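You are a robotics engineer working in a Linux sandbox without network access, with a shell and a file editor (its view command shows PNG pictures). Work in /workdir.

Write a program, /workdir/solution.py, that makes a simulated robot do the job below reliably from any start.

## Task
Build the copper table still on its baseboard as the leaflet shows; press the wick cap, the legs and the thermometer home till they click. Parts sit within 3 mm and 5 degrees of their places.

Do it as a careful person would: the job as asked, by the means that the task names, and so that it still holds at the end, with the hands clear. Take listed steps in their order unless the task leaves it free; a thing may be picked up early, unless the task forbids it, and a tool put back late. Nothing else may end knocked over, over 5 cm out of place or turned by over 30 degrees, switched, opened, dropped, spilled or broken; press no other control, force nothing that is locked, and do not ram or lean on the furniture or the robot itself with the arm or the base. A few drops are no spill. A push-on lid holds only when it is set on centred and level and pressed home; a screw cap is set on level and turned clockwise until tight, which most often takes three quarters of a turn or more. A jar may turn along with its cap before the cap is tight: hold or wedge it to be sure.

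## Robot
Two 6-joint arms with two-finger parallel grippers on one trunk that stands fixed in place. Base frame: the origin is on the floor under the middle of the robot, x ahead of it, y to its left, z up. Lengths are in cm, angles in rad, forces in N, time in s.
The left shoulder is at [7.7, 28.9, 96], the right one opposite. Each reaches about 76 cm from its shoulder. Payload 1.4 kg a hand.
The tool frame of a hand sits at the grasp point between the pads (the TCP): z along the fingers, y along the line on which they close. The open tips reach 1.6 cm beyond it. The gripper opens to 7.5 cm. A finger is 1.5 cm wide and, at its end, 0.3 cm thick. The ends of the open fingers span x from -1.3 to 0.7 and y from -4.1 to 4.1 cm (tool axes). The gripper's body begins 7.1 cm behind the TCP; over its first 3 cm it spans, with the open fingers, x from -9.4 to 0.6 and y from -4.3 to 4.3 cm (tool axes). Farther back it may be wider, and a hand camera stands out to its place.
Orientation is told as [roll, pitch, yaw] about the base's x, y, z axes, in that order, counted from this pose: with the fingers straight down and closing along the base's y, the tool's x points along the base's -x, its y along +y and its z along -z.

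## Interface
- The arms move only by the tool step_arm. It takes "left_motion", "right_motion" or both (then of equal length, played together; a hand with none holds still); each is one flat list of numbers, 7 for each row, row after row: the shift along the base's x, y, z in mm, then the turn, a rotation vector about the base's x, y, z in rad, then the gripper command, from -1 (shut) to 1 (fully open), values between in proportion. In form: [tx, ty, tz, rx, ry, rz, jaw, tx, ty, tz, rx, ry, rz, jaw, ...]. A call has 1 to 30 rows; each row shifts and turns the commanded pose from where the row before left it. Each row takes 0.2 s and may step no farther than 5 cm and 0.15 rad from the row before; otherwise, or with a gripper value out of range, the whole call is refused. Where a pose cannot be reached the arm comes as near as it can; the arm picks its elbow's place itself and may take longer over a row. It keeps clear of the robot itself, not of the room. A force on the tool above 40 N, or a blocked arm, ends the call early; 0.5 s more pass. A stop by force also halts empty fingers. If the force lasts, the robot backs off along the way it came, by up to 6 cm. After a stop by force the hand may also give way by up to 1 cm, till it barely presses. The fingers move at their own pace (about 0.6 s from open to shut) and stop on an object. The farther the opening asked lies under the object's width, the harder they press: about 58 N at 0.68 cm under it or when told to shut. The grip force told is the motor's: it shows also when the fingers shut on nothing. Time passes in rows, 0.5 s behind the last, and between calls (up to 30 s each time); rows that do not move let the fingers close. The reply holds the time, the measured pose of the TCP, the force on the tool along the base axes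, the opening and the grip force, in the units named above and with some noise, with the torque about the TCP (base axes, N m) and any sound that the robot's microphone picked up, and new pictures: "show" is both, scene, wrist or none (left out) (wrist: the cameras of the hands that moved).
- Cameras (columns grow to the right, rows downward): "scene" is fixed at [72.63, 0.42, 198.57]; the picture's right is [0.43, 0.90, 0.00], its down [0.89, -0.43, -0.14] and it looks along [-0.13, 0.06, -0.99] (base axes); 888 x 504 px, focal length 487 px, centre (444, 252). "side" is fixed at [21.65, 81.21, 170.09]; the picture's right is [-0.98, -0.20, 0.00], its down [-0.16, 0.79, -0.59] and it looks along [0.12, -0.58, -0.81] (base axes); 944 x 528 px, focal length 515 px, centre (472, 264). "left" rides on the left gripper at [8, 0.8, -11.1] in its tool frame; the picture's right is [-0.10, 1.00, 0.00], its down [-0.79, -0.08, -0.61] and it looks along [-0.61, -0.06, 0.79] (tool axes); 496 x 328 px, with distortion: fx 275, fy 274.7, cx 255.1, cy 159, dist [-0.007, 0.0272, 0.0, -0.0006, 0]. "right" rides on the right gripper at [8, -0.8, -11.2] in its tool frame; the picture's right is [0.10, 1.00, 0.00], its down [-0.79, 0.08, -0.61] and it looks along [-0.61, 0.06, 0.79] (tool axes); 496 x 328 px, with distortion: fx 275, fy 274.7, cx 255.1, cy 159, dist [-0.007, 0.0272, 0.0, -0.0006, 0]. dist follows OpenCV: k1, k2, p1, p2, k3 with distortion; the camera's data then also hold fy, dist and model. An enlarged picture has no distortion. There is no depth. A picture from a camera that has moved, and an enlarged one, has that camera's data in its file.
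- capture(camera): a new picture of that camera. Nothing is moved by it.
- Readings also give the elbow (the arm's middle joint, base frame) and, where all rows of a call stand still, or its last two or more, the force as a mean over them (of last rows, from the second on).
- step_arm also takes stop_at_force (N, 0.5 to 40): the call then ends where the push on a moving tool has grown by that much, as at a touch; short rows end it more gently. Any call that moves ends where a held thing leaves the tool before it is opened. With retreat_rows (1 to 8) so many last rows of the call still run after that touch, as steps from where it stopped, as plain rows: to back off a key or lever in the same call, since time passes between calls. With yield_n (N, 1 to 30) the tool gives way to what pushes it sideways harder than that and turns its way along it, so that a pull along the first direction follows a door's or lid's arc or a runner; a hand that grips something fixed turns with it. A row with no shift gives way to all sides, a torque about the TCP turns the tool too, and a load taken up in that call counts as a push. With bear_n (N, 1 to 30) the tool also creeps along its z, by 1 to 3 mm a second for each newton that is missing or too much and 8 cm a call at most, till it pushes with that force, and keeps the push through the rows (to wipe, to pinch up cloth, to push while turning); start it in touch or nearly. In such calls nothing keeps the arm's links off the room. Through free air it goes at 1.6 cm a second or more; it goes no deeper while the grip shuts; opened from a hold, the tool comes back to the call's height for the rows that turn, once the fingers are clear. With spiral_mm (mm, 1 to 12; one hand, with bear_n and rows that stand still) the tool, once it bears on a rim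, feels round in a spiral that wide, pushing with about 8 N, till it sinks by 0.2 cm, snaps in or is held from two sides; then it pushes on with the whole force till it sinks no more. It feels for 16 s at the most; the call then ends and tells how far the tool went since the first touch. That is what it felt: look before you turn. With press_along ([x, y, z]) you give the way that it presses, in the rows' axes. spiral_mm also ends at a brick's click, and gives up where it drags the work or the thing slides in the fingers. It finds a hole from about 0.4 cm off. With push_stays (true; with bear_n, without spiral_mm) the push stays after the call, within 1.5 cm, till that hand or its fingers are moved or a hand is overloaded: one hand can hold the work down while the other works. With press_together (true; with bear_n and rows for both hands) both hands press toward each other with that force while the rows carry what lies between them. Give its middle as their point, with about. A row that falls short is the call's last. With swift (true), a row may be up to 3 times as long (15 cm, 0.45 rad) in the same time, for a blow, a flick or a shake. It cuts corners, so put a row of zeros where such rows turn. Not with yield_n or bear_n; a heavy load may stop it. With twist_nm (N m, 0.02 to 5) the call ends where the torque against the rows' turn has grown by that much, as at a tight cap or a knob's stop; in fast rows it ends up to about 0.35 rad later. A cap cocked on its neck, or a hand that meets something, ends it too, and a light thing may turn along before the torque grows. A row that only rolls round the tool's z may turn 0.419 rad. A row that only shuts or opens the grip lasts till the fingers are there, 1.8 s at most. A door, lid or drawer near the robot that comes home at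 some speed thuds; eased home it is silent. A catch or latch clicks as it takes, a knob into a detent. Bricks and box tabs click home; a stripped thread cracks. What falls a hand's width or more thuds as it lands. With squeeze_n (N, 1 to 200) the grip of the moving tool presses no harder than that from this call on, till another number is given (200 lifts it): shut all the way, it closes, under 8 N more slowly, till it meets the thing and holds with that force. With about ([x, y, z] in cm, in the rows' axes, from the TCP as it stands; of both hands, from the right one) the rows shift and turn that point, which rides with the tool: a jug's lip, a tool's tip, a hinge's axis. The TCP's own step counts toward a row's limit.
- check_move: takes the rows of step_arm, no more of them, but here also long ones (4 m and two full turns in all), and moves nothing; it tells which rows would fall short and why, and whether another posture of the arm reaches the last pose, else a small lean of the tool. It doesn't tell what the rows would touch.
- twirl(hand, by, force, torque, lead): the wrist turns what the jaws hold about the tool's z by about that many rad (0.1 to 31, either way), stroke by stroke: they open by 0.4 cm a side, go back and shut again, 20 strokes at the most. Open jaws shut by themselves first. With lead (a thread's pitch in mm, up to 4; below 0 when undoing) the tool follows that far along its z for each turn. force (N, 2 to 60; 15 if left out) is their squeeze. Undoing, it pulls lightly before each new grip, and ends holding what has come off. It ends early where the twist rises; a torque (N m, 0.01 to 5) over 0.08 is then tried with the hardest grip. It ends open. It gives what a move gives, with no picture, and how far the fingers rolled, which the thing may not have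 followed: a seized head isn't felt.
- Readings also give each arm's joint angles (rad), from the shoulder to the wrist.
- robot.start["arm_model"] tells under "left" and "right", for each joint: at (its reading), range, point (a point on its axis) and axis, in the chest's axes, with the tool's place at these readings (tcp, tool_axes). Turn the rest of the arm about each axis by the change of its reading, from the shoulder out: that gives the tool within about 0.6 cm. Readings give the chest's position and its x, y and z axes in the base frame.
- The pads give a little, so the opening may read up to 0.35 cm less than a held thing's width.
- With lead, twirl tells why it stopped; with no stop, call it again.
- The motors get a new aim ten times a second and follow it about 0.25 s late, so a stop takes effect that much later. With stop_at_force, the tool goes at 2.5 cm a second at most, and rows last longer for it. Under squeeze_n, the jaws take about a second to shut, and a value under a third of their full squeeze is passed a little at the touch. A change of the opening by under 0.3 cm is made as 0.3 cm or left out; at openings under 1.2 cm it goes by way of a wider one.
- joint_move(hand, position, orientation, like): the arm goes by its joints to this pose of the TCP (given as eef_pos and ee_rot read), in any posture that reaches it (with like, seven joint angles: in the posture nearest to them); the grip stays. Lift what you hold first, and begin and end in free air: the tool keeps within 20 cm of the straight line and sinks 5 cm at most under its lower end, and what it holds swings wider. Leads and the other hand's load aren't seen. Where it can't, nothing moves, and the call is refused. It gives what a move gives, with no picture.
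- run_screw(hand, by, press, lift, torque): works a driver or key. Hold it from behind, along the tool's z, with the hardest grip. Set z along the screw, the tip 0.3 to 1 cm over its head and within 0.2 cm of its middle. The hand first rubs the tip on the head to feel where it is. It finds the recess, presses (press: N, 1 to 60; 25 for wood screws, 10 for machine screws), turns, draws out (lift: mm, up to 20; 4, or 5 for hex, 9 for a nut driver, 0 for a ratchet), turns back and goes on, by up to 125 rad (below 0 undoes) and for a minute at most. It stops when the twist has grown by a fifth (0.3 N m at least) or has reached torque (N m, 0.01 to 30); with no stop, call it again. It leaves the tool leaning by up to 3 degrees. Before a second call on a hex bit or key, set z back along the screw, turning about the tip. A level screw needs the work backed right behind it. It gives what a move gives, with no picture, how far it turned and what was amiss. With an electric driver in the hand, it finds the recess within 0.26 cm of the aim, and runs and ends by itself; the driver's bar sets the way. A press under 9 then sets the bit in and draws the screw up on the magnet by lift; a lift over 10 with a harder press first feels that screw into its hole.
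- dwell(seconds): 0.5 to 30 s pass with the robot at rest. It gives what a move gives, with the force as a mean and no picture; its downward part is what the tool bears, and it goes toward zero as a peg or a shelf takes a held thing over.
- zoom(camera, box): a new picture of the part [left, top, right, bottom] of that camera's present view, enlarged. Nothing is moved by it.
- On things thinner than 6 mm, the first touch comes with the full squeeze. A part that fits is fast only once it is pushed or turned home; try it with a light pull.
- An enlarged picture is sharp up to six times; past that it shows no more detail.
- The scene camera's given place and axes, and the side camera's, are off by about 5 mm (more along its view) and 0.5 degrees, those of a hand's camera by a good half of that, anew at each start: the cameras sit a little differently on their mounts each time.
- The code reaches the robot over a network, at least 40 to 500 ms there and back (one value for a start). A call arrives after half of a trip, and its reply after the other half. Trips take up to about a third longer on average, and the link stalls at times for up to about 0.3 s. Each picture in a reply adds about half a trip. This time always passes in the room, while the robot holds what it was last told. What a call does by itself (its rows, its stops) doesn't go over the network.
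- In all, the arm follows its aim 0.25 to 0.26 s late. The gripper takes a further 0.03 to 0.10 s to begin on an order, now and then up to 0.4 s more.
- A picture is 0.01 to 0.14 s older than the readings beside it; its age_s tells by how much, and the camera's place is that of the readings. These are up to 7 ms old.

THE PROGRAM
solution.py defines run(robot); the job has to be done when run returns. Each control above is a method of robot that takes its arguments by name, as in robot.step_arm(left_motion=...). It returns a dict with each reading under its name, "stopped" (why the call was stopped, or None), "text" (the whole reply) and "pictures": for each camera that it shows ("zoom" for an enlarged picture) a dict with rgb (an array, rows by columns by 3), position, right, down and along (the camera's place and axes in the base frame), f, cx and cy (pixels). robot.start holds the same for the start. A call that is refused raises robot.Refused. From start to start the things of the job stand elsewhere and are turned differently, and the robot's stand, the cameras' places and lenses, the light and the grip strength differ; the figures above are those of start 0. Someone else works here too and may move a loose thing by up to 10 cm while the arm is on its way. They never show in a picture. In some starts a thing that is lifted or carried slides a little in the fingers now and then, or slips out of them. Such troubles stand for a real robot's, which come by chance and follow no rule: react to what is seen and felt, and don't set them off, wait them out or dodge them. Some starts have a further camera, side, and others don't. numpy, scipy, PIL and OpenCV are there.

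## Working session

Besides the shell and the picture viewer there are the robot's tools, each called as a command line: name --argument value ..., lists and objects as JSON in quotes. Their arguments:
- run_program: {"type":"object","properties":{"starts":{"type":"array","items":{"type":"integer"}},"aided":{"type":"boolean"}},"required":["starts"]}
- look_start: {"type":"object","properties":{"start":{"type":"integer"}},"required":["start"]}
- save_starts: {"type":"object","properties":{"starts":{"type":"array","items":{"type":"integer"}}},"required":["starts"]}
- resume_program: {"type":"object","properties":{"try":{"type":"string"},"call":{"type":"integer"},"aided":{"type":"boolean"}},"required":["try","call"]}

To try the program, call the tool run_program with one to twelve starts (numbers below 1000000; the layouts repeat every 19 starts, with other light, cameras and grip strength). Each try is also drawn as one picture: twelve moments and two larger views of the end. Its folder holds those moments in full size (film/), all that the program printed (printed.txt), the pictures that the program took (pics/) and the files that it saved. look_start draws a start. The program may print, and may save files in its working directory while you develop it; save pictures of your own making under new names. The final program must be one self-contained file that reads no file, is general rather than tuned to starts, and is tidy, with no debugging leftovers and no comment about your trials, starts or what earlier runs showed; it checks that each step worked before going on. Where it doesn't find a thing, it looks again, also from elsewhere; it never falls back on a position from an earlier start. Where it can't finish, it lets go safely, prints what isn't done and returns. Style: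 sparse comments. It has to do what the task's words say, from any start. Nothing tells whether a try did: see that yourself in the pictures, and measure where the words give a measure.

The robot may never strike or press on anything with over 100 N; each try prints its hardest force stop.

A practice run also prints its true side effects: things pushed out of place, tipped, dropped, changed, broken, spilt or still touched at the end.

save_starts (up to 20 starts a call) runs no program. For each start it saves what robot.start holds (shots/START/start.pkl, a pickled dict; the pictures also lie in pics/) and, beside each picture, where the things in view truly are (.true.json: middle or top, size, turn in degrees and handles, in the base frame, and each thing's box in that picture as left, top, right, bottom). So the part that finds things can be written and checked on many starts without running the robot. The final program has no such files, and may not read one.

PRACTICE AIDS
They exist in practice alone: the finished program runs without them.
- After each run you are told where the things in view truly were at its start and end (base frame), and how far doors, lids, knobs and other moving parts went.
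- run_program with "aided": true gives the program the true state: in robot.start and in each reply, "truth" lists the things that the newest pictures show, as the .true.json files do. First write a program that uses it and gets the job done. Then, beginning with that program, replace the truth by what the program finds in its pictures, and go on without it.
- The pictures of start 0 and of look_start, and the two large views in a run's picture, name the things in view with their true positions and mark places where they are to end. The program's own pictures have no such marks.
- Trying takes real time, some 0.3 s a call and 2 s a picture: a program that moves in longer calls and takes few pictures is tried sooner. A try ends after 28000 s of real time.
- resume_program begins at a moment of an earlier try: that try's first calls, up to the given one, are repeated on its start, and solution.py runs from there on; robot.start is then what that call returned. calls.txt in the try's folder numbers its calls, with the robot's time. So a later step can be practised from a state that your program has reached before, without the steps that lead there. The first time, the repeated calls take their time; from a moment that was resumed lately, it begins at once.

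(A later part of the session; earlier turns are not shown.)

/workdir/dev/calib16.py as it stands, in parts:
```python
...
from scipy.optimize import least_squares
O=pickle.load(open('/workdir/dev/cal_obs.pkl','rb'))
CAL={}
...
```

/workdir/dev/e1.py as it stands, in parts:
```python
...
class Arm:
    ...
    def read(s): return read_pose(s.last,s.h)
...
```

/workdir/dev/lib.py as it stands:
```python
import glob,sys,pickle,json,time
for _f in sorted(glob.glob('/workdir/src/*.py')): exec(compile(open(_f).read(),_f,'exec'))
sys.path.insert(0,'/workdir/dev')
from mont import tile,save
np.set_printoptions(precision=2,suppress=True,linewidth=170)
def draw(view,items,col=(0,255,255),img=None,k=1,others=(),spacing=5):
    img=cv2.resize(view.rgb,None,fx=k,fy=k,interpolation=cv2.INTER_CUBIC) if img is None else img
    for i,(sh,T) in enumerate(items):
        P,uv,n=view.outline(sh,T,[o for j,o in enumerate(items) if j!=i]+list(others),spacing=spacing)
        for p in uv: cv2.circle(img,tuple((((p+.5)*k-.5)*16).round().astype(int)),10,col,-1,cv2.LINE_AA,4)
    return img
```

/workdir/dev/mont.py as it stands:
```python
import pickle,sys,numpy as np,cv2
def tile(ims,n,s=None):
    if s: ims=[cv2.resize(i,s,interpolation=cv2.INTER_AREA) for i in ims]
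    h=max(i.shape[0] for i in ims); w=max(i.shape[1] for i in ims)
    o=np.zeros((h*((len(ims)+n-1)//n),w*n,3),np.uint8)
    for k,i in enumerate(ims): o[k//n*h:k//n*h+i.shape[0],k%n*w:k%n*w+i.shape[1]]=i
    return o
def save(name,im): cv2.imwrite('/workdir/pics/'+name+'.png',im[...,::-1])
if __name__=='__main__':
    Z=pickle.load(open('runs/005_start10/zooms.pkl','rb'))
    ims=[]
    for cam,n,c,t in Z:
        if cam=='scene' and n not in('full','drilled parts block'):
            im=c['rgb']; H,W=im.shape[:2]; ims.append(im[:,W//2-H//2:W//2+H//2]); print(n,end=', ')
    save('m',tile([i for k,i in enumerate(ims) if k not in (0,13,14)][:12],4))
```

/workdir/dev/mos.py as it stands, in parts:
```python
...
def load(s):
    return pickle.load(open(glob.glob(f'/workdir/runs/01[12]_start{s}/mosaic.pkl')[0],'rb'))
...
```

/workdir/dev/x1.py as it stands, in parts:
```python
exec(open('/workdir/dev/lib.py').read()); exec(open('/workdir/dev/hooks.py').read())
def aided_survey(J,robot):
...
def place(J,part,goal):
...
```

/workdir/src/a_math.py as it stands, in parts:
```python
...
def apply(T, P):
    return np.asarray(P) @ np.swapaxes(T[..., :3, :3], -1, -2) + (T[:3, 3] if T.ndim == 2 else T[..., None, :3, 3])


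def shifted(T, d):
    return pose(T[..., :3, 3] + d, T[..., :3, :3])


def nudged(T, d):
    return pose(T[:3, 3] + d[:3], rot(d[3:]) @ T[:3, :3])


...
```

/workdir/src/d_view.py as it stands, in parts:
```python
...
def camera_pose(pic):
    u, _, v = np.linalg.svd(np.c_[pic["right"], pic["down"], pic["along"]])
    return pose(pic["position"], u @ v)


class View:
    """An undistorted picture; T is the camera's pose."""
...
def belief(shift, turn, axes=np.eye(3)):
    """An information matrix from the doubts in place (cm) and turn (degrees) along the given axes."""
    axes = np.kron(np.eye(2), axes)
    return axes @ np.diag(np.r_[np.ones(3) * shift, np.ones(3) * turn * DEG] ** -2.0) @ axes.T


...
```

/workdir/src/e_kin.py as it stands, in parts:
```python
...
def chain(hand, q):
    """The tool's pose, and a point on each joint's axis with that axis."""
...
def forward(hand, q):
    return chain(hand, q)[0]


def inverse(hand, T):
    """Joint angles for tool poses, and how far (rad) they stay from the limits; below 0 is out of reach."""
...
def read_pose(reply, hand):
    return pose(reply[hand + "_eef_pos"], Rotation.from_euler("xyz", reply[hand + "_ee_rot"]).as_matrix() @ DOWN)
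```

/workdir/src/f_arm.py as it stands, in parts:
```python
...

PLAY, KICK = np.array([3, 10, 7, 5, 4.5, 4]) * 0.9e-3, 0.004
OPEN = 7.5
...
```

```bash
cd /workdir && cat > dev/t.py <<'E'
exec(open('/workdir/dev/lib.py').read())
from scipy.optimize import least_squares
Wf=lambda info: np.linalg.cholesky(np.linalg.inv(np.linalg.inv(info+belief(9,30))+np.linalg.inv(belief(.06,.08)))).T
sets={}
for s in (3,11,15):
    D=pickle.load(open(f'runs/014_start{s}/x2.pkl','rb')); S=[o for o in D['sights'] if o['score']>.4]
    if s==11: continue
    for o in S:
        a=HANDS.index(o['arm']); o['a']=a; o['raw']=inverse(o['arm'],o['given']@inv(D['mount'][a]))[0]; o['M']=D['mount'][a]
        o['obs']=inv(o['T'])@o['seen']@o['L']; o['board']=D['truth']
    sets[s]=S
O=pickle.load(open('dev/cal_obs.pkl','rb'))
for (s,h),L in O.items():
    for o in L:
        if o['score']<.4: continue
        q=inverse(h,o['read'])[0]
        sets.setdefault(s,[]).append(dict(arm=h,a=HANDS.index(h),raw=q,M=inv(o['read'])@o['cam'],obs=o['obs'],board=o['board'],side=np.tanh((inverse(h,o['cmd'])[0]-q)/.004)))
def torque(h,q):
    T,P,A=chain(h,q)
    com=[(P[1]+P[2])/2,(P[2]+P[3])/2,(P[3]+P[4])/2,apply(T,[-4.4,0,-11])]; m=[1.5,1.0,.8,.8]; first=[1,2,3,5]
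    return np.array([sum(np.cross(c-P[j],-9.81*mm*EZ)@A[j]/100 for c,mm,f in zip(com,m,first) if f>=j) for j in range(6)])
for S in sets.values():
    for o in S: o['tq']=torque(o['arm'],o['raw'])
print({s:len(S) for s,S in sets.items()})
def model(S,x,g):
    a=np.array([o['a'] for o in S]); raw=np.array([o['raw'] for o in S]); tq=np.array([o['tq'] for o in S]); side=np.array([o['side'] for o in S])
    q=raw+x[:24].reshape(2,12)[a,:6]+g[:6]*tq+g[6:12]*side
    C=np.array([forward(o['arm'],qq)@nudged(o['M'],x[12*o['a']+6:12*o['a']+12]) for o,qq in zip(S,q)])
    B=nudged(S[0]['board'],x[24:30]); e=gap(C@np.array([o['obs'] for o in S]),B)
    return e
sg=np.r_[np.tile(np.r_[np.array([1,1,1,3,3,3])*DEG,[.3]*3,[.3*DEG]*3],2),1,1,.5,DEG,DEG,2*DEG]
w=np.array([1/.07]*3+[1/.2/DEG]*3)
for s,S in sets.items():
  for use in (np.r_[0,1,1,1,1,0,np.zeros(6)],np.r_[0,1,1,1,1,0,np.ones(6)]):
    def res(y):
        r=model(S,y[:30],y[30:]*use)*w
        return np.r_[np.ravel(r/(1+(r*r).sum(1,keepdims=True)/30)**.25),y[:30]/sg,y[30:]/DEG]
    r=least_squares(res,np.zeros(42),x_scale=np.r_[sg,[DEG]*12]); y=r.x; e=model(S,y[:30],y[30:]*use); c=np.sqrt(np.diag(np.linalg.inv(r.jac.T@r.jac)))
    print(s,'chi %.0f'%(2*r.cost),'med',np.median(np.abs(e),0)*[10,10,10,57,57,57],'comp',y[31:35]/DEG,'+-',c[31:35]/DEG,'bl',y[36:]/DEG)
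  print('     board',y[24:30]*[10,10,10,57,57,57],'+-',c[24:30]*[10,10,10,57,57,57],'bias',y[:6]/DEG,y[12:18]/DEG)
print(np.array([o['tq'] for S in sets.values() for o in S]).mean(0),np.array([o['tq'] for S in sets.values() for o in S]).std(0))
pickle.dump(sets,open('dev/cal_sets.pkl','wb'))
E
time python3 dev/t.py
```

```text
{3: 24, 15: 24, 16: 36, 2: 36, 10: 36}
3 chi 155 med [0.52 1.18 0.23 0.1  0.07 0.12] comp [0.04 0.08 0.21 0.58] +- [0.01 0.04 0.11 0.27] bl [0. 0. 0. 0. 0. 0.]
3 chi 90 med [0.23 0.44 0.2  0.08 0.04 0.05] comp [0.04 0.03 0.29 0.52] +- [0.01 0.04 0.11 0.28] bl [-0.14 -0.05 -0.03 -0.01 -0.03 -0.01]
     board [-4.13 13.29 -4.98  0.19  0.72  1.94] +- [0.85 0.9  1.38 0.09 0.13 0.12] bias [ 2.09  0.14 -0.03  2.56 -0.21 -2.8 ] [ 1.8   0.45 -0.62 -1.85 -0.27 -2.69]
15 chi 127 med [0.52 0.76 0.34 0.06 0.09 0.13] comp [ 0.03 -0.05  0.42  0.67] +- [0.01 0.04 0.11 0.29] bl [0. 0. 0. 0. 0. 0.]
15 chi 80 med [0.31 0.37 0.18 0.08 0.07 0.08] comp [0.03 0.01 0.42 0.62] +- [0.01 0.04 0.11 0.3 ] bl [-0.15 -0.01  0.02 -0.01 -0.04 -0.03]
     board [-5.11 -0.68 -8.72 -0.13  1.38  0.4 ] +- [0.75 0.59 1.24 0.08 0.1  0.11] bias [-0.25  0.73  0.34 -0.38  0.29  2.75] [ 0.29  1.02 -0.01 -0.11 -0.93  1.62]
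16 chi 102 med [0.41 0.62 0.22 0.08 0.07 0.1 ] comp [0.06 0.1  0.52 0.35] +- [0.01 0.11 0.18 0.32] bl [0. 0. 0. 0. 0. 0.]
16 chi 78 med [0.26 0.29 0.16 0.07 0.05 0.07] comp [0.06 0.06 0.58 0.83] +- [0.01 0.11 0.18 0.35] bl [-0.1  -0.05 -0.03  0.    0.02 -0.06]
     board [-2.44 -1.35 -1.82 -0.21  0.7   0.08] +- [1.05 0.87 1.92 0.09 0.13 0.14] bias [ 0.45 -0.46  0.29 -0.36 -1.05 -0.92] [-0.12  0.25 -0.66  0.32  0.07 -0.23]
2 chi 111 med [0.38 0.56 0.25 0.07 0.07 0.11] comp [0.07 0.1  0.36 1.14] +- [0.01 0.13 0.22 0.31] bl [0. 0. 0. 0. 0. 0.]
2 chi 85 med [0.41 0.4  0.25 0.05 0.07 0.08] comp [0.07 0.08 0.39 1.26] +- [0.01 0.13 0.23 0.33] bl [-0.16 -0.03 -0.01 -0.01 -0.03 -0.06]
     board [-5.15 -2.57 -2.78  0.06  0.81 -0.9 ] +- [1.   0.87 2.2  0.09 0.13 0.12] bias [ 0.26 -0.48  0.13 -0.46 -2.3   1.76] [-1.58  0.16 -0.2   1.68  2.09  4.68]
10 chi 109 med [0.54 0.44 0.23 0.08 0.07 0.09] comp [0.05 0.1  0.51 0.45] +- [0.01 0.12 0.18 0.32] bl [0. 0. 0. 0. 0. 0.]
10 chi 80 med [0.36 0.4  0.21 0.07 0.07 0.06] comp [0.06 0.07 0.6  0.69] +- [0.01 0.12 0.18 0.33] bl [-0.13 -0.04 -0.04 -0.04 -0.02 -0.05]
     board [-5.51  7.26 -0.32 -0.01  0.4   0.9 ] +- [1.08 0.88 1.94 0.08 0.13 0.14] bias [ 1.41 -0.1  -0.09  1.87 -1.42  2.9 ] [ 0.11 -0.14 -0.73  0.01  1.8   1.48]
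[ 0.    7.62  5.38  0.34 -0.   -0.  ] [0.   3.03 0.33 0.27 0.15 0.  ]
real	0m18.600s
user	0m26.700s
sys	0m0.104s
```

```bash
cd /workdir && python3 - <<'E'
import re
s=open('src/f_arm.py').read()
head=s[:s.index('PLAY, KICK')]
new='''# For each joint: the dead band of its friction and the slack of its gears (rad), and its stiffness (N m / rad).
FRICTION = np.array([2.7, 9, 6.3, 4.5, 4, 3.6]) * 1e-3
SLACK = np.array([2.4, 0.5, 0.3, 0.2, 0.5, 0.7]) * 1e-3
STIFF = np.array([76, 76, 76, 11, 9.5, 9.5])
OPEN = 7.5


class Mishap(Exception):
    """A step did not go as meant."""


class Link:
    """The robot, its newest readings and the clicks that it has heard."""

    def __init__(self, robot):
        self.robot, self.start, self.readings, self.clicks = robot, robot.start, dict(robot.start), 0

    def call(self, control, **arguments):
        try:
            reply = getattr(self.robot, control)(**arguments)
        except self.robot.Refused as refusal:
            raise Mishap("a call was refused: %s" % refusal)
        self.clicks += any(line.startswith("heard") and ("snap" in line or "click" in line) for line in reply["text"].splitlines())
        if control == "step_arm":
            self.readings.update(reply)
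        return reply


class Camera:
    """A fixed camera; `drift` corrects its given place."""

    def __init__(self, link, name):
        self.link, self.name, self.drift = link, name, np.eye(4)
        self.lens = View(link.start["pictures"][name])

    def placed(self, given=None):
        return self.drift @ self.lens.T

    def zoom(self, lo, hi):
        pic = self.link.call("zoom", camera=self.name, box=[int(x) for x in (*lo, *hi)])["pictures"]["zoom"]
        return View(pic, self.placed(camera_pose(pic)))

    def look(self, point, radius):
        """An enlarged picture of the room round a point."""
        lens, p = self.lens, apply(inv(self.placed()), point)
        depth = max(p[2], 1.0)
        half = lens.size * np.clip(radius * lens.f * norm(p) / depth ** 2 / lens.size[1], 1 / 12, 0.5)
        middle = np.clip(lens.c + lens.f * p[:2] / depth, half, lens.size - half)
        return self.zoom(middle - half, middle + half)


def sag(q):
    """How far the links bend under their own weight, unseen by the motors."""
    upper, fore, hand = np.moveaxis(np.sin(np.cumsum(q[..., 1:4], -1) - [0, CRANK, CRANK]), -1, 0)
    sideways = 0.3 * np.sin(q[..., 4]) * np.cos(q[..., 1:4].sum(-1) - CRANK)
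    return DEG * np.stack([0 * hand, 0.43 * upper + 0.26 * (fore - 1), 0.36 * (fore - 1) + 0.15 * hand, 0.6 * hand, sideways, 0 * hand], -1)


class Arm(Camera):
    """Works in true poses: `bias`, `mount` and `drift` correct what the motors and the camera's data tell.

    `lead` is how far each joint's command is ahead of its motor, `loose` how far its link is.
    """

    def __init__(self, link, name):
        super().__init__(link, name)
        self.jaw, self.load, self.stand = OPEN, None, np.eye(4)
        self.bias, self.lead, self.loose = np.zeros((3, 6))
        self.mount = self.given_mount = inv(read_pose(link.start, name)) @ self.lens.T

    def motors(self, given=None):
        read = read_pose(self.link.readings, self.name) if given is None else given @ inv(self.given_mount)
        return inverse(self.name, read)[0]

    def true(self, raw):
        return raw + self.bias + sag(raw)

    def raw(self, q):
        return q - self.bias - sag(q - self.bias)

    @property
    def q(self):
        return self.true(self.motors() + self.loose)

    @property
    def T(self):
        return self.drift @ forward(self.name, self.q)

    @property
    def width(self):
        return self.link.readings[self.name + "_grip_width"]

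    def placed(self, given=None):
        return self.drift @ forward(self.name, self.true(self.motors(given) + self.loose)) @ self.mount

    def solve(self, T):
        q, slack = inverse(self.name, inv(self.drift) @ T)
        raw = self.raw(q)
        stretch = np.minimum(slack + 0.02, (raw[..., 2] - CRANK - 0.12) / 4)
        return q, np.minimum(stretch, np.minimum(raw - LOW, HIGH - raw).min(-1))

    def send(self, aims, **options):
        """One row for each set of joint commands."""
        for i in range(0, len(aims), 30):
            before, part = self.motors(), aims[i:i + 30]
            poses = forward(self.name, np.vstack([before + self.lead, part]))
            rows = np.c_[gap(poses[:-1], poses[1:]) * [10, 10, 10, 1, 1, 1], np.full(len(part), self.jaw / 3.75 - 1)]
            stopped = self.link.call("step_arm", **{self.name + "_motion": rows.ravel().tolist()}, **options)["stopped"]
            self.loose = np.clip(self.loose + before - self.motors(), -SLACK, SLACK)
            self.lead = np.zeros(6) if stopped else part[-1] - self.motors()
            if stopped:
                raise Mishap("the %s arm was stopped: %s" % (self.name, stopped))

    def play(self, path, free=True):
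        """One row for each posture; a joint that turns back is first led across its dead band."""
        path, band, before = np.vstack([self.q, path]), FRICTION + SLACK, self.motors()
        sides = [np.clip((self.lead - self.loose) / band, -1, 1)]
        for d in np.diff(path, axis=0):
            sides.append(np.clip(sides[-1] + d / 0.003, -1, 1))
        if (np.abs(self.lead) > 0.035).any():
            self.steer(before + FRICTION * sides[0])
        self.send((self.raw(path) + band * np.array(sides))[1:])
        if free:
            far, moved = np.ptp(path, axis=0) > 0.03, self.motors() - before
            self.loose = np.where(far, -SLACK * sides[-1], self.loose)
            self.lead = np.where(np.abs(moved) > 0.0015, FRICTION * np.sign(moved), np.clip(self.lead, -FRICTION, FRICTION))
            self.lead = np.where(far, FRICTION * sides[-1], self.lead)

    def steer(self, aim):
        start = self.motors() + self.lead
        self.send(np.linspace(start, aim, int(np.abs(aim - start).max() / 0.02) + 3)[1:])

    def line(self, T, free=True):
        start = self.T
        d = gap(start, T)
        n = int(max(norm(d[:3]) / 1.0, norm(d[3:]) / 0.06)) + 1
        q, slack = self.solve(np.array([nudged(start, d * (i + 1) / n) for i in range(n)]))
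        if slack.min() < -0.03:
            raise Mishap("a pose is out of the %s arm's reach" % self.name)
        self.play(q, free)

    def reach(self, T, within=0.1, tries=4):
        """Goes straight to a pose, then takes out what the soft joints leave."""
        for _ in range(tries):
            d = gap(self.T, T)
            if norm(d[:3]) < within and norm(d[3:]) < 0.08 * within:
                break
            self.line(nudged(self.T, d * (1 if norm(d[:3]) > 0.3 else 0.8)))

    def lower(self, T, step):
        """Goes down to a pose in short steps, or until something holds the hand up."""
        high = self.T[2, 3] - T[2, 3]
        for left in np.linspace(high, 0, int(abs(high) / step) + 2)[1:]:
            self.line(shifted(T, left * EZ), False)
            lag = self.T[2, 3] - T[2, 3] - left
            if lag > 0.4:
                return False
            if lag < 0.12:
                self.lead = np.clip(self.lead, -FRICTION, FRICTION)
        return True

    def bear(self, T, force):
        """Pushes straight down at a pose: each joint is led on by as much as its share of the force bends it."""
        q = self.solve(T)[0]
        tool_pose, points, axes = chain(self.name, q)
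        bend = (np.cross(apply(tool_pose, PAD) - points, -force * EZ) * axes).sum(1) / 100 / STIFF
        self.steer(self.raw(q) + bend + np.clip(bend, -FRICTION, FRICTION))

    def follow(self, postures):
        """Goes through the postures, easing into and out of each."""
        path, u = [self.q], np.linspace(0, 1, 40)
        for q in postures:
            T = forward(self.name, path[-1] + np.outer(u, q - path[-1]))
            d = gap(T[:-1], T[1:])
            rows = np.r_[0, np.cumsum(np.maximum(norm(d[:, :3], axis=1) / 4.0, norm(d[:, 3:], axis=1) / 0.12))]
            pace = np.r_[0.4, np.ones(int(rows[-1])), 0.45, 0.15]
            path += list(path[-1] + np.outer(np.interp(np.cumsum(pace) / pace.sum() * rows[-1], rows, u), q - path[-1]))
        self.play(path[1:])

    def grip(self, width, **options):
        self.jaw = float(np.clip(width, 0, OPEN))
        self.send(np.tile(self.motors() + self.lead, (4, 1)), **options)
        if self.load is None:
            self.lead = np.clip(self.lead, -FRICTION, FRICTION)
'''
open('src/f_arm.py','w').write(head+new)
E
python3 - <<'E'
exec(open('/workdir/dev/lib.py').read())
sets=pickle.load(open('dev/cal_sets.pkl','rb'))
S=[o for v in sets.values() for o in v]; raw=np.array([o['raw'] for o in S]); tq=np.array([o['tq'] for o in S])
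ref=tq*[0,.05,.07,.45,.7,0]; d=ref-sag(raw)/DEG; print(d.mean(0),d.std(0),ref.std(0))
E
```

```text
[ 0.    0.28  0.32 -0.13 -0.    0.  ] [0.   0.01 0.01 0.01 0.01 0.  ] [0.   0.15 0.02 0.12 0.11 0.  ]
```

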